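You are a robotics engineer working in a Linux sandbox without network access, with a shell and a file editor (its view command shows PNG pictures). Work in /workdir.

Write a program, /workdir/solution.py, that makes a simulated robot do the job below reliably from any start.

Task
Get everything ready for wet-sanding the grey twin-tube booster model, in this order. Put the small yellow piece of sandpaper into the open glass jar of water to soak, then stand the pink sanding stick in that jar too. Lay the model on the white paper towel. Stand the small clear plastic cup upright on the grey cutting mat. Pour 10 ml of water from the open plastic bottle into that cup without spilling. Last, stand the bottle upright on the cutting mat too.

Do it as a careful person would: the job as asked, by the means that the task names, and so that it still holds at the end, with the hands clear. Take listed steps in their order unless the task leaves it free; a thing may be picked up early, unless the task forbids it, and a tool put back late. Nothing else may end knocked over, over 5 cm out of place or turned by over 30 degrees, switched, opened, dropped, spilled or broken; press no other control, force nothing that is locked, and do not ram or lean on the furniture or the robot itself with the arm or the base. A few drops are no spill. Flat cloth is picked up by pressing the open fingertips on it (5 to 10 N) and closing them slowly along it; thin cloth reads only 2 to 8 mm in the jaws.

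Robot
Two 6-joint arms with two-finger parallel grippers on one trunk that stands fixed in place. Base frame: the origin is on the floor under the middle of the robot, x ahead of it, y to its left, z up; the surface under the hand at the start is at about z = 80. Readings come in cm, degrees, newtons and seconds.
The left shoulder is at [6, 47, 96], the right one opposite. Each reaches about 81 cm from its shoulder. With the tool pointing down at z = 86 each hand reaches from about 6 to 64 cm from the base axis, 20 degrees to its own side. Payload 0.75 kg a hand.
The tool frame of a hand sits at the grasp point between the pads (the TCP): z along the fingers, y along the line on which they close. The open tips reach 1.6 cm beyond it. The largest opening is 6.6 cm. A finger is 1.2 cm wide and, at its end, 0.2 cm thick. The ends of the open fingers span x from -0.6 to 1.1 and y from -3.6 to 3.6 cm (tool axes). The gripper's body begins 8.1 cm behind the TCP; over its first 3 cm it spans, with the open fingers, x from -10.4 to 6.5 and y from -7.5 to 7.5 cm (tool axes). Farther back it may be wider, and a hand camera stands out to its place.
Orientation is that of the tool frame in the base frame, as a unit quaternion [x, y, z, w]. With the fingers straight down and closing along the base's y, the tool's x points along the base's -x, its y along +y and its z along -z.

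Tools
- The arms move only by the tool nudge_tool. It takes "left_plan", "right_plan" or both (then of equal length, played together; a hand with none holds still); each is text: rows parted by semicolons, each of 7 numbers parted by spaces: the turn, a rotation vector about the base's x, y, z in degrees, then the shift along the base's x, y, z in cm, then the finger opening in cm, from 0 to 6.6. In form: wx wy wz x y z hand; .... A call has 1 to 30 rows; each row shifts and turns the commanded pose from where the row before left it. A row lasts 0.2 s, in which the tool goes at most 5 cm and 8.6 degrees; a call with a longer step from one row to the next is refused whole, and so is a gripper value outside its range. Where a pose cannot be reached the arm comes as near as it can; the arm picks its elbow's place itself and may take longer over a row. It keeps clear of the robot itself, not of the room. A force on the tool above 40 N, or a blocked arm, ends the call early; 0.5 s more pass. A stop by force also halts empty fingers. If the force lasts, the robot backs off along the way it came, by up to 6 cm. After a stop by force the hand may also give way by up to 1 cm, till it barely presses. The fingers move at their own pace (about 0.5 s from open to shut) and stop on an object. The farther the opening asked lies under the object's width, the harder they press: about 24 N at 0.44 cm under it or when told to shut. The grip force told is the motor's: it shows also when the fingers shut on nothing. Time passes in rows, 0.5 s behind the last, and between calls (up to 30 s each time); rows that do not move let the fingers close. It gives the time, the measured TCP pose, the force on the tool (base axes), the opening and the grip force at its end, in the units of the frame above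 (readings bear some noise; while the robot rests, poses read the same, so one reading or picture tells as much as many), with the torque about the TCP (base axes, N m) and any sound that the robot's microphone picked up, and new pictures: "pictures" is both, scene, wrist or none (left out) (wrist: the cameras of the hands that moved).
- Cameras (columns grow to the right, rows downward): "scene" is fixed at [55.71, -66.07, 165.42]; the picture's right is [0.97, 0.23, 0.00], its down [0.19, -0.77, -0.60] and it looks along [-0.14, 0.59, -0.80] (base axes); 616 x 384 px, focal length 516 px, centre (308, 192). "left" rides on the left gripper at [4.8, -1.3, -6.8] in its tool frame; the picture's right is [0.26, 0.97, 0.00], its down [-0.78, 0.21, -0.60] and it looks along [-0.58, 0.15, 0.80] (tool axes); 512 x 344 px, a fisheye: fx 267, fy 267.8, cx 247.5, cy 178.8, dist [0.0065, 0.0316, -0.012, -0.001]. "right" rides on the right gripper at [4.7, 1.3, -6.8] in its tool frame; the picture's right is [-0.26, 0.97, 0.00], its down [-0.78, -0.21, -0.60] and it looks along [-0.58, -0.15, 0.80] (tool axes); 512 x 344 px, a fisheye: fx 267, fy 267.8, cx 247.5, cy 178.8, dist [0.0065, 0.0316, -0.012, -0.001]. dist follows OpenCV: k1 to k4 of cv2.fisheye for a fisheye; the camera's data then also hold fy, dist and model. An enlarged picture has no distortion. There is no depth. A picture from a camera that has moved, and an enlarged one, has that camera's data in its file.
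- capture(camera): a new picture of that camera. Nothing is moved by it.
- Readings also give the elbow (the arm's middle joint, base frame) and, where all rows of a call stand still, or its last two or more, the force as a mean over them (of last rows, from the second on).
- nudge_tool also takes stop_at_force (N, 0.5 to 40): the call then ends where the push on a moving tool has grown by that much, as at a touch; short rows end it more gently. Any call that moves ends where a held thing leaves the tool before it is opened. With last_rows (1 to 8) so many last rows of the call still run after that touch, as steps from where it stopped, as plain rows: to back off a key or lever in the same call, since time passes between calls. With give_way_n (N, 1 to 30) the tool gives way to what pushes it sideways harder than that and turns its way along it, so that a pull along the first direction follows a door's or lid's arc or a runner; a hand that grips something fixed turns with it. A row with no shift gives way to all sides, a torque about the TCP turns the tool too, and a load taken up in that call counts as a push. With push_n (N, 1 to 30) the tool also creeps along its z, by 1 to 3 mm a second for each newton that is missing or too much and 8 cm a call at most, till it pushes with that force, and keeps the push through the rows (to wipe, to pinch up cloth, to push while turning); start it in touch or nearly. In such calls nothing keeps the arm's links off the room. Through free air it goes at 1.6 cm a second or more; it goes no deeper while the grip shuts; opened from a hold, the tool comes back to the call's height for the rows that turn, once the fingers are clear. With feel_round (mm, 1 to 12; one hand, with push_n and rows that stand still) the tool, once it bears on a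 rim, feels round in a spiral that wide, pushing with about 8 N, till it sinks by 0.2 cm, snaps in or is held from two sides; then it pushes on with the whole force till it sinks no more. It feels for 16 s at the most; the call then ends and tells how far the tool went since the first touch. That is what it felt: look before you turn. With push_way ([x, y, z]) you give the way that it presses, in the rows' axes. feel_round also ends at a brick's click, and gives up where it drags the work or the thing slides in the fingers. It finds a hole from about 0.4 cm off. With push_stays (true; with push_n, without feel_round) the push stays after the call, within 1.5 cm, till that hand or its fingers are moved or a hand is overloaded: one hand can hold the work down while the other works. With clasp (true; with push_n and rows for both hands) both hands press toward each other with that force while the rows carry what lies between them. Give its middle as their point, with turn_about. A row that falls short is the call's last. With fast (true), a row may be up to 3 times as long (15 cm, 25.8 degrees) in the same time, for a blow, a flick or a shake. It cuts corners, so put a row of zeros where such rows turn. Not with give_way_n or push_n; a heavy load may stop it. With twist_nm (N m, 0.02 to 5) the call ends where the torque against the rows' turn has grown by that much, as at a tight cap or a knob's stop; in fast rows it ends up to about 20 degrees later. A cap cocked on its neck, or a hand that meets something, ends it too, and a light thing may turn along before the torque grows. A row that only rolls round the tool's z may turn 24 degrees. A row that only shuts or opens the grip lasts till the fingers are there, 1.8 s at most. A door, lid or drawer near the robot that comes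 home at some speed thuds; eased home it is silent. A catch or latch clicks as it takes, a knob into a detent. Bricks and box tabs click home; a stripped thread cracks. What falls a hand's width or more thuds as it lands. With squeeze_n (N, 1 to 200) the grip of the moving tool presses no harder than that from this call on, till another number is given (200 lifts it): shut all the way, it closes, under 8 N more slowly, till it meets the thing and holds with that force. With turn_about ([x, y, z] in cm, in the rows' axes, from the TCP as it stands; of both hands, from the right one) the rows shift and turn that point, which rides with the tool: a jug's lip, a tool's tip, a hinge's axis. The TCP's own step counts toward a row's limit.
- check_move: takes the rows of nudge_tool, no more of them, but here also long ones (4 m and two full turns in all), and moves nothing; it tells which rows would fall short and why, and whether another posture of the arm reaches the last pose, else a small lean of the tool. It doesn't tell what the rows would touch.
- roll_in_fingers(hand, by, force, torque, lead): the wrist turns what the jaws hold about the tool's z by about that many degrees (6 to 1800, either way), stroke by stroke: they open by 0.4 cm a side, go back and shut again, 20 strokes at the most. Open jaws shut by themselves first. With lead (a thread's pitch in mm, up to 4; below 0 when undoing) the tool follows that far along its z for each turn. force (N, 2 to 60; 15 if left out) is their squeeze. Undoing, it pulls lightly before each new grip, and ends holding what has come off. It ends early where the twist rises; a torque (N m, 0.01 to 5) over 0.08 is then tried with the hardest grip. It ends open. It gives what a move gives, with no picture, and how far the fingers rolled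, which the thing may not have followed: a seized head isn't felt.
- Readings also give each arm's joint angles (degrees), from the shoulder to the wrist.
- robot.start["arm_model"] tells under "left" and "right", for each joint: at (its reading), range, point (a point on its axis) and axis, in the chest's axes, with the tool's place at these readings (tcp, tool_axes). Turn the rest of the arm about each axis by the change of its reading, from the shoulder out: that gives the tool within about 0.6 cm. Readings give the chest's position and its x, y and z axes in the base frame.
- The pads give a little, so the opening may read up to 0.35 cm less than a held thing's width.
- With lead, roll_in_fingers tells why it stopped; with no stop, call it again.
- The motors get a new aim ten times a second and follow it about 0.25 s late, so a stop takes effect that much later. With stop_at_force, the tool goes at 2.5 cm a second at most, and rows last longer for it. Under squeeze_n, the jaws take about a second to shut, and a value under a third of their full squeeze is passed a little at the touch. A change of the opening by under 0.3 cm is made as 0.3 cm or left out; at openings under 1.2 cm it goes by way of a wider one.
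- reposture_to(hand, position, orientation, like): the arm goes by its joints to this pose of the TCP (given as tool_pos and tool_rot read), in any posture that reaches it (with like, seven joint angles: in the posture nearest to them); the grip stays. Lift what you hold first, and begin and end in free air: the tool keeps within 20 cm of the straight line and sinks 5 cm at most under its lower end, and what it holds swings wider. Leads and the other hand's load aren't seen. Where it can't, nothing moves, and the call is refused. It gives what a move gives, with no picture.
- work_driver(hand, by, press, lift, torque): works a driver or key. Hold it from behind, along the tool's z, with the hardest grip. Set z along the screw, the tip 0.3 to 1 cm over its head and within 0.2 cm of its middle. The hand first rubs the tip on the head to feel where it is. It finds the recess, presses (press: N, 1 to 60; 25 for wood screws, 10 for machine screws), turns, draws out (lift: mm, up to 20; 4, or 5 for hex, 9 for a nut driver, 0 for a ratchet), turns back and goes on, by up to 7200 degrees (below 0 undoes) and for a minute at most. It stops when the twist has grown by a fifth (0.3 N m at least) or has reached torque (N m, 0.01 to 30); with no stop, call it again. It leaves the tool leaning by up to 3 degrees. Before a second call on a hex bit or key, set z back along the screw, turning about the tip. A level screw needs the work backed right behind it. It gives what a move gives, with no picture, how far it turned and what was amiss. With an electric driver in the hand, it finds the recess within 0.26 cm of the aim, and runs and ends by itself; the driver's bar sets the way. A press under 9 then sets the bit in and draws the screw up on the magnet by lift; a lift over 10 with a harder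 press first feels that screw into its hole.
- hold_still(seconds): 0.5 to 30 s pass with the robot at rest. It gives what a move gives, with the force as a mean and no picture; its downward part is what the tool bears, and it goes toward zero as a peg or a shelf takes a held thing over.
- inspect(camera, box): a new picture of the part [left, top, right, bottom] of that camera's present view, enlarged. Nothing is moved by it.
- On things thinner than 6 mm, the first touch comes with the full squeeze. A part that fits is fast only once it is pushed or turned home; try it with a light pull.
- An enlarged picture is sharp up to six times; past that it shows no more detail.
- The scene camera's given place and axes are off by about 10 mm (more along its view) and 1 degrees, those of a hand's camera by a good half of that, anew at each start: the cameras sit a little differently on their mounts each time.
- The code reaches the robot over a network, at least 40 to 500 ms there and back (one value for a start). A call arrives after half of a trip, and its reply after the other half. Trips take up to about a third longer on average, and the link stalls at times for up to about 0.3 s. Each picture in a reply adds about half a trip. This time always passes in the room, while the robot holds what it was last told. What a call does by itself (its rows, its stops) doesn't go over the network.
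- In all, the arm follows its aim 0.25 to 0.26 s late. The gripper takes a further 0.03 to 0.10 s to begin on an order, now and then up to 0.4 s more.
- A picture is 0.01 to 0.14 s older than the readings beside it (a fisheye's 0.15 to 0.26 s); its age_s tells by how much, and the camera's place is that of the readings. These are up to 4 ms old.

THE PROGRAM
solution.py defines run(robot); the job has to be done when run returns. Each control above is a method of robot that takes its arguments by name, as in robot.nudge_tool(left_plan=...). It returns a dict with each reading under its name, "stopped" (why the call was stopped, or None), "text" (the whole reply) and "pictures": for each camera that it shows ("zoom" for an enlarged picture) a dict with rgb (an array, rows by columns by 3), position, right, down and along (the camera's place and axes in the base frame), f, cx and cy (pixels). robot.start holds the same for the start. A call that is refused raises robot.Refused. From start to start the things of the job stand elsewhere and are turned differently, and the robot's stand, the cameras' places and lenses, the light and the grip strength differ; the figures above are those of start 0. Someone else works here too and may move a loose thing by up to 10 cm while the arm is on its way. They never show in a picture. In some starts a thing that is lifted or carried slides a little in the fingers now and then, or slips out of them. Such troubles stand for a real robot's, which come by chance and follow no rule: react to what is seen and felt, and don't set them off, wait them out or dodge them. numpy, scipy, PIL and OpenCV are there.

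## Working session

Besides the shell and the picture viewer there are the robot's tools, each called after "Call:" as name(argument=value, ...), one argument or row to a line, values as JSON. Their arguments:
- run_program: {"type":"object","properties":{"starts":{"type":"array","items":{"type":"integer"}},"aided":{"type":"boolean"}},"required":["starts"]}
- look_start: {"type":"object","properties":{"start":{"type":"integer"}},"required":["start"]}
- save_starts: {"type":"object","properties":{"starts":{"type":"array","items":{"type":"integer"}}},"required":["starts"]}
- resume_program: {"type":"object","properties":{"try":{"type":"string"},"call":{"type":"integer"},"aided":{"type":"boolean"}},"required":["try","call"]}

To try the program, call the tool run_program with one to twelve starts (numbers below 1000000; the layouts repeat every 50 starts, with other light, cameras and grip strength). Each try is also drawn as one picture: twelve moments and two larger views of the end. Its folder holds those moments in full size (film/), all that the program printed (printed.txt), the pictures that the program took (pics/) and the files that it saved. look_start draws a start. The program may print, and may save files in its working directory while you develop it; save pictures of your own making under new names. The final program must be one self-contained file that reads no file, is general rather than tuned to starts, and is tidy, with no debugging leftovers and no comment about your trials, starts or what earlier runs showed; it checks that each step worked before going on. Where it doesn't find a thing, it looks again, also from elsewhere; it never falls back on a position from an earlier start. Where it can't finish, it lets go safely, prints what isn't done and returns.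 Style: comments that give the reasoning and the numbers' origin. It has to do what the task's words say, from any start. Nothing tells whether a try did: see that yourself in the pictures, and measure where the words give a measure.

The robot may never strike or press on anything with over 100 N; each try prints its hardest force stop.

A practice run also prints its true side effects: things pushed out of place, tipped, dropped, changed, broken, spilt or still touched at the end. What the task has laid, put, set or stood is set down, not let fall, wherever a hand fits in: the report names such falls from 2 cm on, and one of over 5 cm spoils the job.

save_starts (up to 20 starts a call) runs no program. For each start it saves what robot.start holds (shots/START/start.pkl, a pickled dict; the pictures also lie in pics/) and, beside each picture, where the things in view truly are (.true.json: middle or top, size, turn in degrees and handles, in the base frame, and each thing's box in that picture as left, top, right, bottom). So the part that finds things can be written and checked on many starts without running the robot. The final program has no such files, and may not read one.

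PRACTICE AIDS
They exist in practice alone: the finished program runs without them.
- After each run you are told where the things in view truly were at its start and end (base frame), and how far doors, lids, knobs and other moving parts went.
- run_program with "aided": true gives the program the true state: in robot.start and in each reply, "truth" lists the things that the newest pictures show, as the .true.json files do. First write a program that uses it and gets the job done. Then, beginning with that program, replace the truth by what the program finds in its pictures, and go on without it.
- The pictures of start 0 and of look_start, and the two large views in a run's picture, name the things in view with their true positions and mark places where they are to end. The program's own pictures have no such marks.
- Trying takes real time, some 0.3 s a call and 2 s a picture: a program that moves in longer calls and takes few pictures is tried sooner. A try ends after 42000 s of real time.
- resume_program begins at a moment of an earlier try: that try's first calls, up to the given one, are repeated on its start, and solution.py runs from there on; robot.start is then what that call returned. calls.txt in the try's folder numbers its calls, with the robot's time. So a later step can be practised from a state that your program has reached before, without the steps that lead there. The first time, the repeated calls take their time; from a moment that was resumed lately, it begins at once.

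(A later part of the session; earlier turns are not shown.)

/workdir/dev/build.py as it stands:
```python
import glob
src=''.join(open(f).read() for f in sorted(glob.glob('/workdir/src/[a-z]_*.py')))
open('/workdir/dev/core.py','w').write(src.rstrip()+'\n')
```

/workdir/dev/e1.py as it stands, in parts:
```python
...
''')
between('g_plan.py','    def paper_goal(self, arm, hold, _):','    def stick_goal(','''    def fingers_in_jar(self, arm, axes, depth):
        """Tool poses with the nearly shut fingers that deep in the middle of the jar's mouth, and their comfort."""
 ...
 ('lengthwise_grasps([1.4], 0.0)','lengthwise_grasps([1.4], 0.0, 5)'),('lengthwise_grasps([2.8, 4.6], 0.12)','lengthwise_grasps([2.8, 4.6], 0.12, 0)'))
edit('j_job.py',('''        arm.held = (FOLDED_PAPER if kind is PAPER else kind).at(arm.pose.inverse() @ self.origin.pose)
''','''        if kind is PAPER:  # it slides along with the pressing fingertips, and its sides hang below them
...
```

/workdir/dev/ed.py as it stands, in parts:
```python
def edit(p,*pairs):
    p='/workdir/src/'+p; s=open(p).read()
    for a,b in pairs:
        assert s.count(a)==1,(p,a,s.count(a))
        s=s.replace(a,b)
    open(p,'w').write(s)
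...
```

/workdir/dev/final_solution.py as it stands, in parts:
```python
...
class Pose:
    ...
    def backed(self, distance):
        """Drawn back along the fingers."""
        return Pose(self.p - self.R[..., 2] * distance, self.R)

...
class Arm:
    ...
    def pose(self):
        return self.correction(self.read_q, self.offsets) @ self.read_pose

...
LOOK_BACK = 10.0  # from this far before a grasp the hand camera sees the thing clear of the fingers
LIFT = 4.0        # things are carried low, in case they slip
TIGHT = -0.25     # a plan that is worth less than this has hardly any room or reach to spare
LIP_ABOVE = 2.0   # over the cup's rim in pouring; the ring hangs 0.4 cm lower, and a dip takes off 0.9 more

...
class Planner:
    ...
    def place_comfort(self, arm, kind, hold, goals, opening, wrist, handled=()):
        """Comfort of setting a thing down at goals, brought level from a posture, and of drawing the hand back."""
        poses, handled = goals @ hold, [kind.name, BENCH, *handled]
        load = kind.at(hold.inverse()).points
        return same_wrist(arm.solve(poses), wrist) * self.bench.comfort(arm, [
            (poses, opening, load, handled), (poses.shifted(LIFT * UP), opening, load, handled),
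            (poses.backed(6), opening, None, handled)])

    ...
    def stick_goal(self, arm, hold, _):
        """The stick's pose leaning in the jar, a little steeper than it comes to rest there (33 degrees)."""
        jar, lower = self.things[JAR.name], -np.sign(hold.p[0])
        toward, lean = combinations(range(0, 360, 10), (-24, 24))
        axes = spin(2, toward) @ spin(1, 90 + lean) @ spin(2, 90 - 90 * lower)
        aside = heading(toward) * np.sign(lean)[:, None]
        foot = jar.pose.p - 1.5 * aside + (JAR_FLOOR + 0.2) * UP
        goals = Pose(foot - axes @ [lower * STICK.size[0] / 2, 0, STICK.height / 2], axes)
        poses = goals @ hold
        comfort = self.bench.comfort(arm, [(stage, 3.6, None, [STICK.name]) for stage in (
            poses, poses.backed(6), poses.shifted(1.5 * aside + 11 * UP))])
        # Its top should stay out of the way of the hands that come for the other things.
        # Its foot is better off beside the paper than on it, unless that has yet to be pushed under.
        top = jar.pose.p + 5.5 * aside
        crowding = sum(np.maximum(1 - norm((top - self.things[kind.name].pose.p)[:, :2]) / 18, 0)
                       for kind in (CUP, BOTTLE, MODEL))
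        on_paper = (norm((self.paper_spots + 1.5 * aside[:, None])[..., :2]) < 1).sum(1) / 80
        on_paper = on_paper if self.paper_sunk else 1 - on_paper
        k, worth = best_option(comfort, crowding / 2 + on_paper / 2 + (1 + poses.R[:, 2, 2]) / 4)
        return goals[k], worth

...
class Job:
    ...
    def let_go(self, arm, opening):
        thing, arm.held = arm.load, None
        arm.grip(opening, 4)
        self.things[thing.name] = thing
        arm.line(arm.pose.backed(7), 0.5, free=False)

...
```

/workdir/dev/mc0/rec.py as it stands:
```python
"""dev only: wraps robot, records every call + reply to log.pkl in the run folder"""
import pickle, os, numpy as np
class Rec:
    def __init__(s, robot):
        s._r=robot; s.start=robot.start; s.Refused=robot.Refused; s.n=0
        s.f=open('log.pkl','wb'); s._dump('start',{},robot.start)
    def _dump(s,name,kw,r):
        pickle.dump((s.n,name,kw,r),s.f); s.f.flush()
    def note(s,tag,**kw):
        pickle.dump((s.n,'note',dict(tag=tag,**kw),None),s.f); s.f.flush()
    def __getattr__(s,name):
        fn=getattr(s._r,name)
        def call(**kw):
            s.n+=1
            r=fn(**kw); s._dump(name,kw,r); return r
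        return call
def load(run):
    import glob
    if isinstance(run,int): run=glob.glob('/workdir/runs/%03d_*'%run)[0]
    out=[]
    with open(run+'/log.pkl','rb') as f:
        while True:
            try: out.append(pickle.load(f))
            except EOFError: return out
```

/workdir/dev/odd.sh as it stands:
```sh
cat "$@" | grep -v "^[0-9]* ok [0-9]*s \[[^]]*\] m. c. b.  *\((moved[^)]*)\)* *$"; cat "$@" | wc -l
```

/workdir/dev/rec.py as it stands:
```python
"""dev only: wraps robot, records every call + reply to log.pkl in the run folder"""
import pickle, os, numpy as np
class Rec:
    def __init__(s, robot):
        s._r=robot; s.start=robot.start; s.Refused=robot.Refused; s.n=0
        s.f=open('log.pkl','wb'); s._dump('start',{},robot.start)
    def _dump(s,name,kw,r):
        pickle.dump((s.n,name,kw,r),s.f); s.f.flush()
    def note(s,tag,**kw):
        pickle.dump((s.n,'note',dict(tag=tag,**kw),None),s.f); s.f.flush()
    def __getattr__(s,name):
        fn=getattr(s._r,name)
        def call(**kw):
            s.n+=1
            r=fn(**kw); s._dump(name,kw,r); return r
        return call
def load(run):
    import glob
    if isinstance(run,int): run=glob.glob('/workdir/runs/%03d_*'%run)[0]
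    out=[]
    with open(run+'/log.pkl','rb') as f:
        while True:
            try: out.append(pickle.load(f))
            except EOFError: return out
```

Call:
run_program(
  starts=[87,187,237,287,257,273],
  aided=true,
)

```text
start 87: the program ran to its end; ended at 565 s after 360 calls; force stops 0; side effects: none; picture: runs/051_start87/film.png
truly, at the start (base frame, cm): curled sandpaper middle [33.5, 3.5, 80.2], its own corners [[33.5, 6.4, 80.0], [30.8, 2.4, 80.0], [33.6, 0.6, 80.0], [36.2, 4.6, 80.0]], 100% lying open; rinse jar middle [43.7, 6.0, 83.7], turned -158.0 degrees; fine sanding stick middle [23.9, 5.1, 80.4], turned 108.0 degrees; twin booster model middle [60.3, 9.7, 81.8], turned -126.0 degrees; paper towel middle [41.0, -17.0, 80.0], its own corners [[32.4, -3.5, 80.3], [34.1, -31.4, 80.1], [49.6, -30.5, 80.0], [47.9, -2.6, 80.3]], 100% lying open; water cup middle [37.2, 18.3, 81.9], turned 29.0 degrees; cutting mat top [67.5, 11.0, 80.2], turned -90.0 degrees; water bottle middle [28.5, 29.7, 88.1], turned 72.0 degrees; unpainted model wing middle [55.0, 42.5, 80.2], turned -95.0 degrees; black clamp handle middle [62.5, 35.5, 80.7], turned to -0.0 degrees (shut 0.0, open 40.0)
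truly, at the end (base frame, cm): curled sandpaper middle [43.8, 6.1, 80.8], its own corners [[42.7, 3.6, 80.5], [46.2, 6.6, 80.5], [45.2, 8.2, 80.8], [41.1, 6.2, 80.4]], 84% lying open; rinse jar middle [43.7, 6.0, 83.7], turned -158.0 degrees; fine sanding stick middle [43.8, 3.9, 88.0], turned 92.0 degrees; twin booster model middle [40.9, -15.5, 81.7], turned -87.0 degrees; paper towel middle [40.8, -17.0, 80.1], its own corners [[32.3, -3.6, 80.3], [33.9, -31.1, 80.1], [49.4, -30.3, 80.0], [47.8, -2.8, 80.3]], 100% lying open; water cup middle [54.0, 10.1, 82.1], turned -11.0 degrees; cutting mat top [67.5, 11.0, 80.2], turned -90.0 degrees; water bottle middle [55.7, 19.6, 88.3], turned 124.0 degrees
truly, parts that move: black clamp handle turns from 0 (shut) to 40 (open) degrees: -0 at the start, -0 to -0 on the way, -0 at the end; booth fan switch turns from -13 (shut) to 13 (open) degrees: -13 at the start, -13 to -13 on the way, -13 at the end
done: sandpaper into the jar
done: sanding stick into the jar
done: model onto the towel
done: cup onto the mat
poured 9.7 ml
done: 10 ml into the cup, bottle onto the mat

start 187: the program ran to its end; ended at 620 s after 398 calls; force stops 0; side effects: none; picture: runs/051_start187/film.png
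truly, at the start (base frame, cm): curled sandpaper middle [33.5, 3.5, 80.2], its own corners [[33.5, 6.4, 80.0], [30.8, 2.4, 80.0], [33.6, 0.6, 80.0], [36.2, 4.6, 80.0]], 100% lying open; rinse jar middle [43.7, 6.0, 83.7], turned -158.0 degrees; fine sanding stick middle [23.9, 5.1, 80.4], turned 108.0 degrees; twin booster model middle [60.3, 9.6, 81.8], turned -126.0 degrees; paper towel middle [41.0, -17.0, 80.0], its own corners [[32.4, -3.6, 80.3], [34.1, -31.4, 80.1], [49.6, -30.5, 80.0], [47.9, -2.6, 80.3]], 100% lying open; water cup middle [37.2, 18.3, 81.9], turned 29.0 degrees; cutting mat top [67.5, 11.0, 80.2], turned -90.0 degrees; water bottle middle [28.5, 29.7, 88.1], turned 72.0 degrees; unpainted model wing middle [55.0, 42.5, 80.2], turned -95.0 degrees; black clamp handle middle [62.5, 35.5, 80.7], turned to -0.0 degrees (shut 0.0, open 40.0); spring clamp middle [63.7, 36.7, 80.6], turned -52.0 degrees; stirring stick middle [51.5, 52.0, 80.1], turned -87.0 degrees
truly, at the end (base frame, cm): curled sandpaper middle [43.7, 6.1, 80.7], its own corners [[43.0, 3.4, 80.6], [46.1, 6.9, 80.5], [44.7, 8.3, 80.7], [41.0, 5.8, 80.4]], 83% lying open; rinse jar middle [43.6, 5.9, 83.7], turned -157.0 degrees; fine sanding stick middle [43.9, 4.3, 87.2], turned 100.0 degrees; twin booster model middle [41.2, -14.6, 81.7], turned -88.0 degrees; paper towel middle [41.0, -17.0, 80.0], its own corners [[32.5, -3.5, 80.3], [34.1, -31.4, 80.1], [49.6, -30.5, 80.0], [47.9, -2.6, 80.3]], 100% lying open; water cup middle [53.9, 10.1, 82.1], turned -4.0 degrees; cutting mat top [67.5, 11.0, 80.2], turned -90.0 degrees; water bottle middle [55.6, 18.0, 88.3], turned 123.0 degrees
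truly, parts that move: black clamp handle turns from 0 (shut) to 40 (open) degrees: -0 at the start, -0 to -0 on the way, -0 at the end; shaker switch turns from -13 (shut) to 13 (open) degrees: -13 at the start, -13 to -13 on the way, -13 at the end
done: sandpaper into the jar
done: sanding stick into the jar
done: model onto the towel
done: cup onto the mat
poured 10.2 ml
done: 10 ml into the cup, bottle onto the mat

start 237: the program ran to its end; ended at 530 s after 364 calls; force stops 0; side effects: none; picture: runs/051_start237/film.png
truly, at the start (base frame, cm): curled sandpaper middle [33.5, 3.5, 80.2], its own corners [[33.5, 6.4, 80.0], [30.8, 2.4, 80.0], [33.6, 0.6, 80.0], [36.2, 4.6, 80.0]], 100% lying open; rinse jar middle [43.7, 6.0, 83.7], turned -158.0 degrees; fine sanding stick middle [23.9, 5.1, 80.4], turned 108.0 degrees; twin booster model middle [60.3, 9.7, 81.8], turned -126.0 degrees; paper towel middle [41.0, -17.0, 80.0], its own corners [[32.4, -3.5, 80.3], [34.1, -31.4, 80.1], [49.6, -30.5, 80.0], [47.9, -2.6, 80.3]], 100% lying open; water cup middle [37.2, 18.3, 81.9], turned 29.0 degrees; cutting mat top [67.5, 11.0, 80.2], turned -90.0 degrees; water bottle middle [28.5, 29.7, 88.1], turned 72.0 degrees; unpainted model wing middle [55.0, 42.5, 80.2], turned -95.0 degrees; black clamp handle middle [62.5, 35.5, 80.7], turned to -0.0 degrees (shut 0.0, open 40.0); spring clamp middle [63.7, 36.7, 80.6], turned -52.0 degrees; stirring stick middle [51.5, 52.0, 80.1], turned -87.0 degrees; cutting mat middle [67.2, 5.1, 80.1], turned -90.0 degrees
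truly, at the end (base frame, cm): curled sandpaper middle [43.7, 6.1, 80.7], its own corners [[44.2, 3.4, 80.7], [45.7, 7.8, 80.5], [43.7, 8.6, 80.8], [41.4, 4.8, 80.5]], 86% lying open; rinse jar middle [43.7, 6.0, 83.7], turned -158.0 degrees; fine sanding stick middle [42.1, 5.1, 87.6], turned 29.0 degrees; twin booster model middle [41.5, -15.3, 81.7], turned -87.0 degrees; paper towel middle [40.8, -17.0, 80.1], its own corners [[32.4, -3.5, 80.3], [33.9, -31.2, 80.1], [49.4, -30.1, 80.0], [47.9, -2.9, 80.5]], 100% lying open; water cup middle [54.1, 10.2, 82.1], turned -4.0 degrees; cutting mat top [67.5, 11.0, 80.2], turned -90.0 degrees; water bottle middle [55.7, 18.0, 88.3], turned 112.0 degrees
truly, parts that move: black clamp handle turns from 0 (shut) to 40 (open) degrees: -0 at the start, -0 to -0 on the way, -0 at the end; shaker switch turns from -13 (shut) to 13 (open) degrees: -13 at the start, -13 to -13 on the way, -13 at the end
done: sandpaper into the jar
done: sanding stick into the jar
done: model onto the towel
done: cup onto the mat
poured 9.4 ml
done: 10 ml into the cup, bottle onto the mat

start 287: the program ran to its end; ended at 528 s after 376 calls; force stops 0; side effects: none; picture: runs/051_start287/film.png
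truly, at the start (base frame, cm): curled sandpaper middle [33.5, 3.5, 80.2], its own corners [[33.5, 6.4, 80.0], [30.8, 2.4, 80.0], [33.6, 0.6, 80.0], [36.2, 4.6, 80.0]], 100% lying open; rinse jar middle [43.7, 6.0, 83.7], turned -158.0 degrees; fine sanding stick middle [23.9, 5.1, 80.4], turned 108.0 degrees; twin booster model middle [60.3, 9.6, 81.8], turned -126.0 degrees; paper towel middle [41.0, -17.0, 80.0], its own corners [[32.4, -3.6, 80.3], [34.1, -31.4, 80.1], [49.6, -30.5, 80.0], [47.9, -2.6, 80.3]], 100% lying open; water cup middle [37.2, 18.3, 81.9], turned 29.0 degrees; cutting mat top [67.5, 11.0, 80.2], turned -90.0 degrees; water bottle middle [28.5, 29.7, 88.1], turned 72.0 degrees; unpainted model wing middle [55.0, 42.5, 80.2], turned -95.0 degrees; black clamp handle middle [62.5, 35.5, 80.7], turned to -0.0 degrees (shut 0.0, open 40.0); spring clamp middle [63.7, 36.7, 80.6], turned -52.0 degrees; stirring stick middle [51.5, 52.0, 80.1], turned -87.0 degrees; display base middle [58.0, -27.5, 81.0], turned -90.0 degrees
truly, at the end (base frame, cm): curled sandpaper middle [43.6, 6.1, 80.9], its own corners [[45.1, 3.8, 80.4], [44.8, 8.3, 81.1], [42.8, 8.4, 81.1], [42.0, 3.9, 80.4]], 83% lying open; rinse jar middle [43.7, 6.0, 83.7], turned -158.0 degrees; fine sanding stick middle [42.1, 5.7, 87.3], turned 11.0 degrees; twin booster model middle [41.4, -15.0, 81.7], turned -86.0 degrees; paper towel middle [40.9, -17.0, 80.0], its own corners [[32.3, -3.6, 80.3], [34.1, -31.5, 80.1], [49.6, -30.5, 80.0], [47.8, -2.7, 80.3]], 100% lying open; water cup middle [53.9, 10.2, 82.1], turned 1.0 degrees; cutting mat top [67.5, 11.0, 80.2], turned -90.0 degrees; water bottle middle [55.7, 17.9, 88.3], turned 121.0 degrees
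truly, parts that move: black clamp handle turns from 0 (shut) to 40 (open) degrees: -0 at the start, -0 to -0 on the way, -0 at the end; booth fan switch turns from -13 (shut) to 13 (open) degrees: -13 at the start, -13 to -13 on the way, -13 at the end
done: sandpaper into the jar
done: sanding stick into the jar
done: model onto the towel
done: cup onto the mat
poured 10.7 ml
the bottle has moved in the fingers
done: 10 ml into the cup, bottle onto the mat

start 257: the program ran to its end; ended at 698 s after 412 calls; force stops 0; side effects: none; picture: runs/051_start257/film.png
truly, at the start (base frame, cm): curled sandpaper middle [33.5, -21.5, 80.2], its own corners [[33.5, -18.6, 80.0], [30.8, -22.6, 80.0], [33.6, -24.4, 80.0], [36.2, -20.4, 80.0]], 100% lying open; rinse jar middle [35.3, -14.4, 83.7], turned -7.0 degrees; fine sanding stick middle [24.5, 1.5, 80.4], turned -127.0 degrees; twin booster model middle [60.3, -15.4, 81.8], turned -126.0 degrees; paper towel middle [41.0, -42.0, 80.0], its own corners [[32.4, -28.6, 80.3], [34.1, -56.4, 80.1], [49.6, -55.5, 80.0], [47.9, -27.6, 80.3]], 100% lying open; water cup middle [33.7, 5.4, 81.9], turned -24.0 degrees; cutting mat top [67.5, -14.0, 80.2], turned -90.0 degrees; water bottle middle [42.5, 3.9, 88.1], turned -51.0 degrees; unpainted model wing middle [55.0, 17.5, 80.2], turned -95.0 degrees; stirring stick middle [51.5, 27.0, 80.1], turned -87.0 degrees
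truly, at the end (base frame, cm): rinse jar middle [35.3, -14.4, 83.7], turned -7.0 degrees; fine sanding stick middle [36.6, -15.4, 87.3], turned 143.0 degrees; twin booster model middle [41.1, -42.3, 81.7], turned -87.0 degrees; paper towel middle [41.0, -42.0, 80.0], its own corners [[32.4, -28.6, 80.3], [34.1, -56.4, 80.1], [49.6, -55.5, 80.0], [47.9, -27.6, 80.3]], 100% lying open; water cup middle [55.5, -7.1, 82.1], turned -31.0 degrees; cutting mat top [67.5, -14.0, 80.2], turned -90.0 degrees; water bottle middle [59.0, -13.4, 88.3], turned -78.0 degrees; paint shaker plug middle [35.0, 60.3, 88.0], turned 0.0 degrees
truly, parts that move: black clamp handle turns from 0 (shut) to 40 (open) degrees: -0 at the start, -0 to -0 on the way, -0 at the end; shaker switch turns from -13 (shut) to 13 (open) degrees: -13 at the start, -13 to -13 on the way, -13 at the end; booth fan switch turns from -13 (shut) to 13 (open) degrees: -13 at the start, -13 to -13 on the way, -13 at the end
done: sandpaper into the jar
done: sanding stick into the jar
trying again, as the right arm was stopped: stopped in row 17 (right hand): the held thing left the tool; the commanded pose is now the measured one
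the model is 4.7 cm from where it was taken to be
done: model onto the towel
done: cup onto the mat
poured 10.5 ml
done: 10 ml into the cup, bottle onto the mat

start 273: the program ran to its end; ended at 599 s after 354 calls; force stops 0; side effects: none; picture: runs/051_start273/film.png
truly, at the start (base frame, cm): curled sandpaper middle [33.5, -21.5, 80.2], its own corners [[33.5, -18.6, 80.0], [30.8, -22.6, 80.0], [33.6, -24.4, 80.0], [36.2, -20.4, 80.0]], 100% lying open; rinse jar middle [35.3, -10.3, 83.7], turned 89.0 degrees; fine sanding stick middle [27.3, -7.2, 80.4], turned -77.0 degrees; twin booster model middle [60.3, -15.4, 81.8], turned -126.0 degrees; paper towel middle [41.0, -42.0, 80.0], its own corners [[32.4, -28.6, 80.3], [34.1, -56.4, 80.1], [49.6, -55.5, 80.0], [47.9, -27.6, 80.3]], 100% lying open; water cup middle [38.5, -2.6, 81.9], turned 78.0 degrees; cutting mat top [67.5, -14.0, 80.2], turned -90.0 degrees; water bottle middle [27.2, 10.4, 88.1], turned 91.0 degrees; unpainted model wing middle [55.0, 17.5, 80.2], turned -95.0 degrees; stirring stick middle [51.5, 27.0, 80.1], turned -87.0 degrees; black clamp handle middle [62.5, 10.5, 80.7], turned to -0.0 degrees (shut 0.0, open 40.0); spring clamp middle [63.7, 11.7, 80.6], turned -52.0 degrees
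truly, at the end (base frame, cm): curled sandpaper middle [35.2, -10.7, 81.6], its own corners [[33.4, -12.2, 83.2], [37.6, -10.7, 82.0], [37.1, -9.8, 80.4], [32.7, -11.0, 80.5]], 48% lying open; rinse jar middle [35.3, -10.3, 83.7], turned 89.0 degrees; fine sanding stick middle [35.0, -11.8, 87.0], turned 79.0 degrees; twin booster model middle [41.3, -41.6, 81.7], turned -86.0 degrees; paper towel middle [41.0, -42.0, 80.0], its own corners [[32.4, -28.6, 80.4], [34.1, -56.4, 80.1], [49.6, -55.5, 80.0], [47.9, -27.6, 80.3]], 100% lying open; water cup middle [53.7, -10.2, 82.1], turned 55.0 degrees; cutting mat top [67.5, -14.0, 80.2], turned -90.0 degrees; water bottle middle [55.7, -18.3, 88.3], turned 61.0 degrees; paint shaker plug middle [35.0, 60.3, 88.0], turned 0.0 degrees
truly, parts that move: black clamp handle turns from 0 (shut) to 40 (open) degrees: -0 at the start, -0 to -0 on the way, -0 at the end; shaker jar holder turns from -50 (shut) to 50 (open) degrees: 0 at the start, 0 to 0 on the way, 0 at the end; shaker switch turns from -13 (shut) to 13 (open) degrees: -13 at the start, -13 to -13 on the way, -13 at the end
done: sandpaper into the jar
done: sanding stick into the jar
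done: model onto the towel
done: cup onto the mat
poured 9.4 ml
done: 10 ml into the cup, bottle onto the mat
```

```bash
cd /workdir; cp dev/old/solution_051.py solution.py; head -5 solution.py; pgrep -af mc.py; bash dev/odd.sh /tmp/mc1/out.txt | cut -c1-320; echo; cat runs/051_start*/log.txt | grep "# arrival" | sed 's/.*miss=\([0-9.]*\) turn=\([0-9.]*\).*/\1 \2/' | python3 -c "
import sys,numpy as np
a=np.loadtxt(sys.stdin); print(len(a),'moves; miss',np.percentile(a[:,0],[50,90,99,100]),'turn',np.percentile(a[:,1],[50,90,99,100]))"
```

```text
"""Get the bench ready for wet-sanding the booster model.

Units are cm, degrees and seconds, in the robot's base frame.
"""
import itertools
Traceback (most recent call last):
  File "/tmp/mc1/mc.py", line 2, in <module>
    from off import *
  File "/tmp/mc1/off.py", line 2, in <module>
    from aid import *
  File "/tmp/mc1/aid.py", line 2, in <module>
    from core import *; from rec import Rec
                        ^^^^^^^^^^^^^^^^^^^
ModuleNotFoundError: No module named 'rec'
9

551 moves; miss [0.15  0.34  0.565 0.73 ] turn [0.35  0.6   0.965 1.23 ]
```

```bash
cd /workdir/dev; export OMP_NUM_THREADS=1; cp rec.py /tmp/mc1/; cd /tmp/mc1; nohup python3 mc.py "range(0,260,2)" > a.txt 2>&1 &
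cd /tmp/mc1; export OMP_NUM_THREADS=1; nohup python3 mc.py "range(1,260,2)" > b.txt 2>&1 &
sleep 570; cat /tmp/mc1/a.txt /tmp/mc1/b.txt | wc -l; bash /workdir/dev/odd.sh /tmp/mc1/a.txt /tmp/mc1/b.txt | cut -c1-320
```

```text
95
26 ok 14s [ 72. -20.] mr cr cr br   
70 ok 9s [ 72. -20.] mr cr br {'jar/ottle let_go:1992': -0.2}  
95
```

View /workdir/runs/051_start87/film.png

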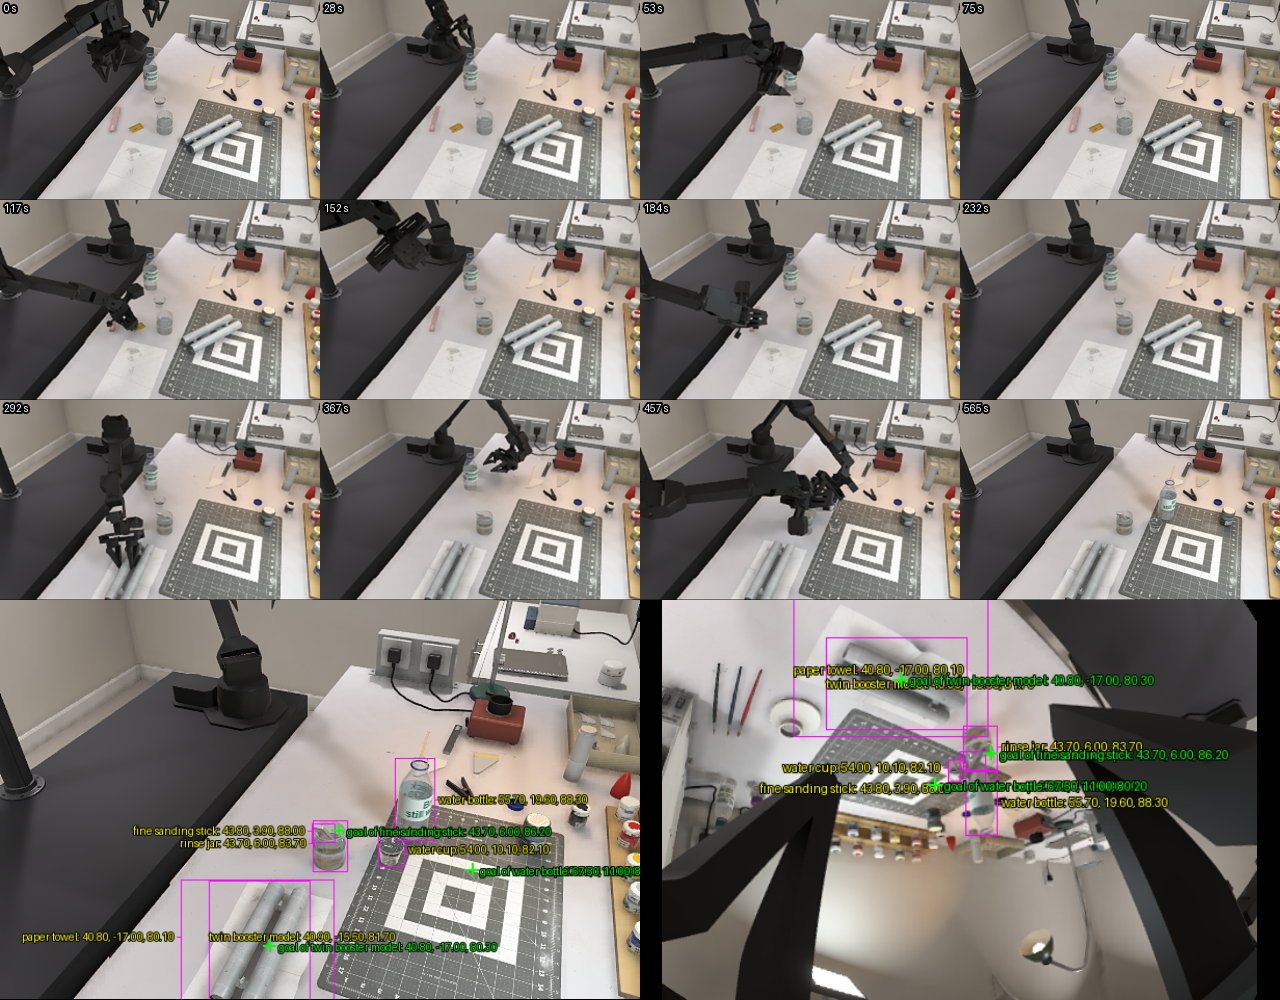

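```bash
sleep 575; cat /tmp/mc1/a.txt /tmp/mc1/b.txt | wc -l
```

```text
191
```

```bash
for i in $(seq 57); do pgrep -f mc.py >/dev/null || break; sleep 10; done; bash /workdir/dev/odd.sh /tmp/mc1/a.txt /tmp/mc1/b.txt | cut -c1-400
```

```text
26 ok 14s [ 72. -20.] mr cr cr br   
70 ok 9s [ 72. -20.] mr cr br {'jar/ottle let_go:1992': -0.2}  
132 ok 7s [ 72. -20.] mr cr br {'jar/ottle let_go:1992': -0.1}  
158 ok 13s [ 67. -15.] mr cr br {'stick/ottle set_down:1996': 0.1, 'stick/ottle set_down:1997': 0.1, 'stick/ottle let_go:1992': -0.0}  
208 ok 17s [ 72. -20.] mr cl cr br  (moved sandpaper to [ 32. -29.]) 
216 ok 12s [ 72. -20.] mr cr br {'stick/ottle approach:1881': -0.2, 'stick/ottle approach:1884': -0.2, 'stick/ottle close_on:1896': -0.1}  
228 ok 10s [ 67. -20.] mr cr br {'jar/cup close_on:1904': 0.1}  
250 ok 61s [ 72. -20.] mr cl br bl {'stick/cup set_down:1996': -0.2, 'stick/cup set_down:1997': -0.2}  
127 FAIL ['p', 's', 'm', 'c', 'b'] 4 tries with the sandpaper failed 6s [ 67. -15.]   (moved sandpaper to [35. -9.]) | ! no hand can get at the sandpaper | ! no hand can get at the sandpaper | ! no hand can get at the sandpaper | ! no hand can get at the sandpaper {'sandi': [26.6, 6.4], 'jar': [39.8, -12.3], 'cup': [40.3, 1.8], 'bottl': [47.3, 17.1]}
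135 ok 13s [ 67. -15.] mr cl bl {'stick/model approach:1881': 0.0, 'stick/model approach:1884': 0.0} (moved model to [54. -5.]) 
141 ok 12s [ 72. -20.] mr cr br {'stick/ottle set_down:1996': 0.1}  
161 ok 15s [ 72. -20.] mr cl cr br {'ottle/stick close_on:1896': 0.1} (moved cup to [52. 13.]) 
167 ok 30s [ 72. -20.] mr cr br {'stick/ottle tilt_to:1735': -0.2}  
173 ok 38s [ 72. -20.] mr cr br bl   
193 FAIL ['c', 'b'] 4 tries with the cup failed 17s [ 72. -20.] mr  (moved jar to [ 48. -11.]) | ! no hand can get at the cup | ! no hand can get at the cup | ! no hand can get at the cup | ! no hand can get at the cup {'sandi': [28.6, 1.6], 'jar': [42.7, -11.9], 'cup': [52.1, 0.8], 'bottl': [47.0, 7.2]}
199 ok 10s [ 67. -15.] mr cr bl {'jar/cup let_go:1992': 0.0} (moved sanding stick to [27.  0.]) 
213 ok 8s [ 67. -20.] mr cr bl {'stick/cup let_go:1992': 0.1}  
245 ok 13s [ 72. -20.] mr cl cr br  (moved cup to [57. 11.]) 
260
```

```bash
cd /workdir/dev; export OMP_NUM_THREADS=1; grep -n "backed(6)\|backed(7)" ../src/*.py; python3 - <<'E'
from ed import edit
edit('g_plan.py',
("LIFT = 4.0        # things are carried low, in case they slip\n","LIFT = 4.0        # things are carried low, in case they slip\nBACK_OFF = 7.0    # after letting go; this takes the fingertips 2 cm clear of even the bottle\n"),
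("(poses.backed(6), opening, None, handled)","(poses.backed(BACK_OFF), opening, None, handled)"),
("poses, poses.backed(6), poses.shifted","poses, poses.backed(BACK_OFF), poses.shifted"))
edit('j_job.py',("arm.pose.backed(7)","arm.pose.backed(BACK_OFF)"))
E
python3 build.py; python3 final.py; cp final_solution.py ../solution.py; cp final_solution.py old/solution_052.py
grep -n "note(\|pickle\|open(\|/workdir\|truth" ../solution.py
(timeout 500 python3 mc.py "[*range(0,35,2),70,132,158,10071]" > /tmp/a.txt 2>&1 &  timeout 500 python3 mc.py "[*range(1,35,2),199,213,10087,10110]" > /tmp/b.txt 2>&1; wait); bash odd.sh /tmp/a.txt /tmp/b.txt | cut -c1-250; diff old/solution_049.py ../solution.py | grep '^>' | cut -c3-
```

```text
../src/g_plan.py:139:            (poses.backed(6), opening, None, handled)])
../src/g_plan.py:165:            poses, poses.backed(6), poses.shifted(1.5 * aside + 11 * UP))])
../src/j_job.py:139:        arm.line(arm.pose.backed(7), 0.5, free=False)
2154 lines; long: []
26 ok 12s [ 72. -20.] mr cr cr br   
70 ok 7s [ 72. -20.] mr cr br {'jar/ottle let_go:1993': -0.2}  
132 ok 7s [ 72. -20.] mr cr br {'jar/ottle let_go:1993': -0.1}  
158 ok 10s [ 67. -15.] mr cr br {'stick/ottle set_down:1997': 0.1, 'stick/ottle set_down:1998': 0.1, 'stick/ottle let_go:1993': -0.0}  
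10071 ok 22s [67.  5.] ml ml cl bl   
199 ok 8s [ 67. -15.] mr cr bl {'jar/cup let_go:1993': 0.0} (moved sanding stick to [27.  0.]) 
213 ok 6s [ 67. -20.] mr cr bl {'stick/cup let_go:1993': 0.1}  
10087 ok 21s [67.  5.] ml ml cl bl   
43
UPPER_ARM_RADIUS = 5.0  # with the margin that the robot keeps to itself
    def slack(self, q):
        """Degrees to the nearest joint limit."""
        read = q - self.offsets
        return np.minimum(read - self.limits[:, 0], self.limits[:, 1] - read).min(-1)

    def can_follow(self, path):
        """Whether a path is in reach, without jumps, and inside the limits (or no nearer them than its start)."""
        slack = self.slack(path)
        return slack.min() > min(0.5, slack[0] - 0.5) and np.abs(np.diff(path, axis=0)).max() < 20

        room = self.slack(q) - 5
        return np.nan_to_num(np.min([room, room / 2, q[..., 2] - self.crook - 26, q[..., 4] - 11], 0), nan=-99)
    def own_gap(self, q, points):
        """Least distance of points (a set for each posture) from the upper arm."""
        axis, points = unit(self.links(q)[0] - self.shoulder)[..., None, :], points - self.shoulder
        along = np.clip((points * axis).sum(-1, keepdims=True), 0, self.lengths[0])
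        return norm(points - along * axis).min(-1) - UPPER_ARM_RADIUS

            self.check_arrival(wanted[-1])
    def check_arrival(self, q):
        """Friction leaves the tool up to a centimetre off. Much more means that the robot has not gone all the way,
        and as the rows are steps, all further moves would be out by as much.
        """
        wanted, reached = self.tool(q), self.tool(self.q)
        miss = norm(wanted.p - reached.p)
        if miss > 2.5 or norm(turn_vector(wanted.R @ reached.R.T)) > 7:
            self.take_stock()
            raise Blocked(f"the {self.side} arm ended {miss:.1f} cm from where it was sent")

        if not self.can_follow(path):
    def take_stock(self):
        """Make the commanded pose known again, after the robot may have changed it by itself."""
        try:
            self.reposture(self.q)
        except Trouble:
            self.aim = self.q - self.offsets  # it is then near the measured one

        """Least distance from the arm and its load (points in the tool frame) to the bench, all on it, and itself.
        gaps += [arm.own_gap(q, np.concatenate([front, tool.place(HAND_POINTS)], -2))]
        """The pose lifted to a height, or as near it as the joints allow. It is drawn toward the shoulder as far as
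        the reach asks; within 35 cm of that, reach is never what is lacking.
        """
        inward = at_height(arm.shoulder - pose.p, 0)
        draws = np.outer(np.arange(0, max(norm(inward) - 35, 1), 2), unit(inward))
        enough = min(2, arm.ease(arm.solve(pose)) - 1)
        for z in np.arange(height, pose.p[2], -2):
            lifted = Pose(at_height(pose.p, z) + draws, np.tile(pose.R, (len(draws), 1, 1)))
            fine = arm.ease(arm.solve(lifted)) > enough
            if fine.any():
                return lifted[fine.argmax()]
        return pose
        if ease.min() < min(0, ease[0], ease[-1]) - 3 or not arm.can_follow(path):
BACK_OFF = 7.0    # after letting go; this takes the fingertips 2 cm clear of even the bottle
    # If it lies far off, the hand takes it nearer one end or comes from the side. From over 15 degrees aside
    # it must go less deep, or the outer finger would meet the mat.
    side, end, lean, roll, offset, aside = combinations((-1, 1), (0, 180), range(0, 51, 10), (0, 180), (0, 3),
                                                        (0, 15, 24))
    poses = Pose(grip - axes @ [0.4, 0, TIP - 0.8], axes).backed(0.2 * (aside > 15)[:, None])
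    return Grasps(poses, lean / 150 + offset / 5 + aside / 20, 3.85, (2.5, 3.4), 15)
def beyond_towel(thing, into_towel):
    """How far a thing sticks out over the towel's edge, for a move (or a stack of them) into the towel's frame."""
    return (np.abs(into_towel.place(thing.points)[..., :2]) - np.array(TOWEL.size[:2]) / 2).max((-1, -2))


            (poses.backed(BACK_OFF), opening, None, handled)])
            poses, poses.backed(BACK_OFF), poses.shifted(1.5 * aside + 11 * UP))])
    def model_place(self, goals, costs, arm, hold, wrist):
        k, worth = best_option(self.place_comfort(arm, MODEL, hold, goals, 3.9, wrist, [TOWEL.name]), costs)
    def model_goal(self, arm, hold, wrist):
        """Squarely in the towel's middle if the reach allows; at any rate half a centimetre inside its edges."""
        end, askew, along, across = combinations((0, 180), range(-20, 21, 10), (-2, 0, 2), (-3, -1.5, 0, 1.5, 3))
        places = flat_pose(along, across, 0.1, end + askew)
        fits = beyond_towel(MODEL.at(flat_pose(0, 0, 0)), places) < -0.5
        costs = np.abs(askew) / 50 + np.abs(along) / 8 + np.abs(across) / 10
        return self.model_place(self.things[TOWEL.name].pose @ places[fits], costs[fits], arm, hold, wrist)

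    def mat_poses(self, inside, along, yaw=0.0):
        """Poses on the mat, that far inside the long edge that faces the robot and that far along from its middle."""
        facing = -np.sign(self.bench.mat.p @ self.bench.mat.R[:, 0])
        return self.bench.mat @ flat_pose(facing * (MAT_HALF[0] - inside), along, 0, yaw)

        """Places for a vessel on the mat's near half, and what each costs: well inside its edges is best."""
        inside, along = combinations(np.arange(3.3, 16, 1.6), np.linspace(-19.4, 19.4, 25))
        return self.mat_poses(inside, along).p, 0.25 * (inside < 4) + 0.25 * (np.abs(along) > MAT_HALF[1] - 6)
        """The goal function for a thing that no hand can well take to its goal at once: of the places known to be
        free, the best one to go on from. A vessel fits where other things have been, the model only on the mat.
        stops = (flat_pose(*np.transpose(self.vacant)) if thing.profile
                 else self.mat_poses(*combinations((5, 8), range(-12, 13, 4), (50, 90, 130))))
        costs = np.zeros(len(stops.p))
        for k in range(len(costs)):
            self.things[thing.name] = thing.at(stops[k])
            costs[k] = 1 - self.choose(self.things[thing.name], grasps, goal)[0]
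        if thing.profile:
            return partial(self.vessel_goal, thing, stops.p, costs)
        stop, end = combinations(range(len(costs)), (0, 180)).astype(int)
        return partial(self.model_place, stops[stop] @ flat_pose(0, 0, 0, end), costs[stop])
# The robot may stand anywhere along the bench, so in these three y counts from the mat's middle.
WORK_AREA = ((21, 76), (-41, 49))  # x from the robot's stand to the end of its reach; y as far as the work extends
TILES = list(itertools.product((34, 58), (-25, -2, 21, 39)))  # middles of overlapping close-ups that cover it
SWEEPS = ([(44, 25), (38, -19), (36, 5), (58, 3)], [(30, 33), (56, 29), (28, 17), (28, -7), (48, -7), (56, -25)])
        along = np.array([0, self.bench.mat.p[1]])
        area = WORK_AREA + along[:, None]
        views = self.bench.close_ups(at_height(area.mean(1), TABLE), 45, [SCENE])
            views += self.bench.close_ups(at_height(tile + along, TABLE + 3), 18, [SCENE])
                    views += self.from_above(at_height(spot + along, TABLE + 3), 17)
                kinds = [kind for kind in kinds if not self.discover(kind, views, area)]
        if not self.arm.can_follow(path):
            if relay and worth < TIGHT and kind.name not in (PAPER.name, STICK.name):
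                arm.take_stock()  # the pressing has shifted the commanded pose by an unknown amount
        arm.line(arm.pose.backed(BACK_OFF), 0.5, free=False)
            arm.take_stock()
        return beyond_towel(self.things[MODEL.name], self.things[TOWEL.name].pose.inverse()) < 0.5
```

```bash
cd /workdir/dev; export OMP_NUM_THREADS=1; python3 - <<'E'
from ed import edit
edit('g_plan.py',
("(poses.backed(BACK_OFF), opening, None, handled)])","*((poses.backed(back), opening, None, handled) for back in (BACK_OFF / 2, BACK_OFF))])"))
E
python3 build.py
(timeout 540 python3 mc.py "[70,132,158,10071,*range(0,35,2)]" > /tmp/a.txt 2>&1 &  timeout 540 python3 mc.py "[199,213,10087,10110,*range(1,35,2)]" > /tmp/b.txt 2>&1; wait); bash odd.sh /tmp/a.txt /tmp/b.txt | cut -c1-250
```

```text
132 ok 9s [ 72. -20.] mr cr br {'jar/ottle let_go:1993': -0.1}  
158 ok 13s [ 67. -15.] mr cr br {'stick/ottle set_down:1997': 0.1, 'stick/ottle set_down:1998': 0.1, 'stick/ottle let_go:1993': -0.0}  
10071 ok 30s [67.  5.] ml ml cl bl   
26 ok 16s [ 72. -20.] mr cr cr br   
199 ok 29s [ 67. -15.] mr cr cl bl  (moved sanding stick to [27.  0.]) 
10087 ok 30s [67.  5.] ml ml cl bl   
43
```

```bash
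cd /workdir/dev; export OMP_NUM_THREADS=1; python3 final.py; cp final_solution.py ../solution.py; cp final_solution.py old/solution_052.py; cd /tmp; python3 -c "import importlib.util as u; s=u.spec_from_file_location('s','/workdir/solution.py'); m=u.module_from_spec(s); import sys; sys.modules['s']=m; s.loader.exec_module(m); print(m.run)"; md5sum /workdir/solution.py
```

```text
2154 lines; long: []
<function run at 0x7fae023900e0>
db2de1604cc89f6471086919870c5a31  /workdir/solution.py
```

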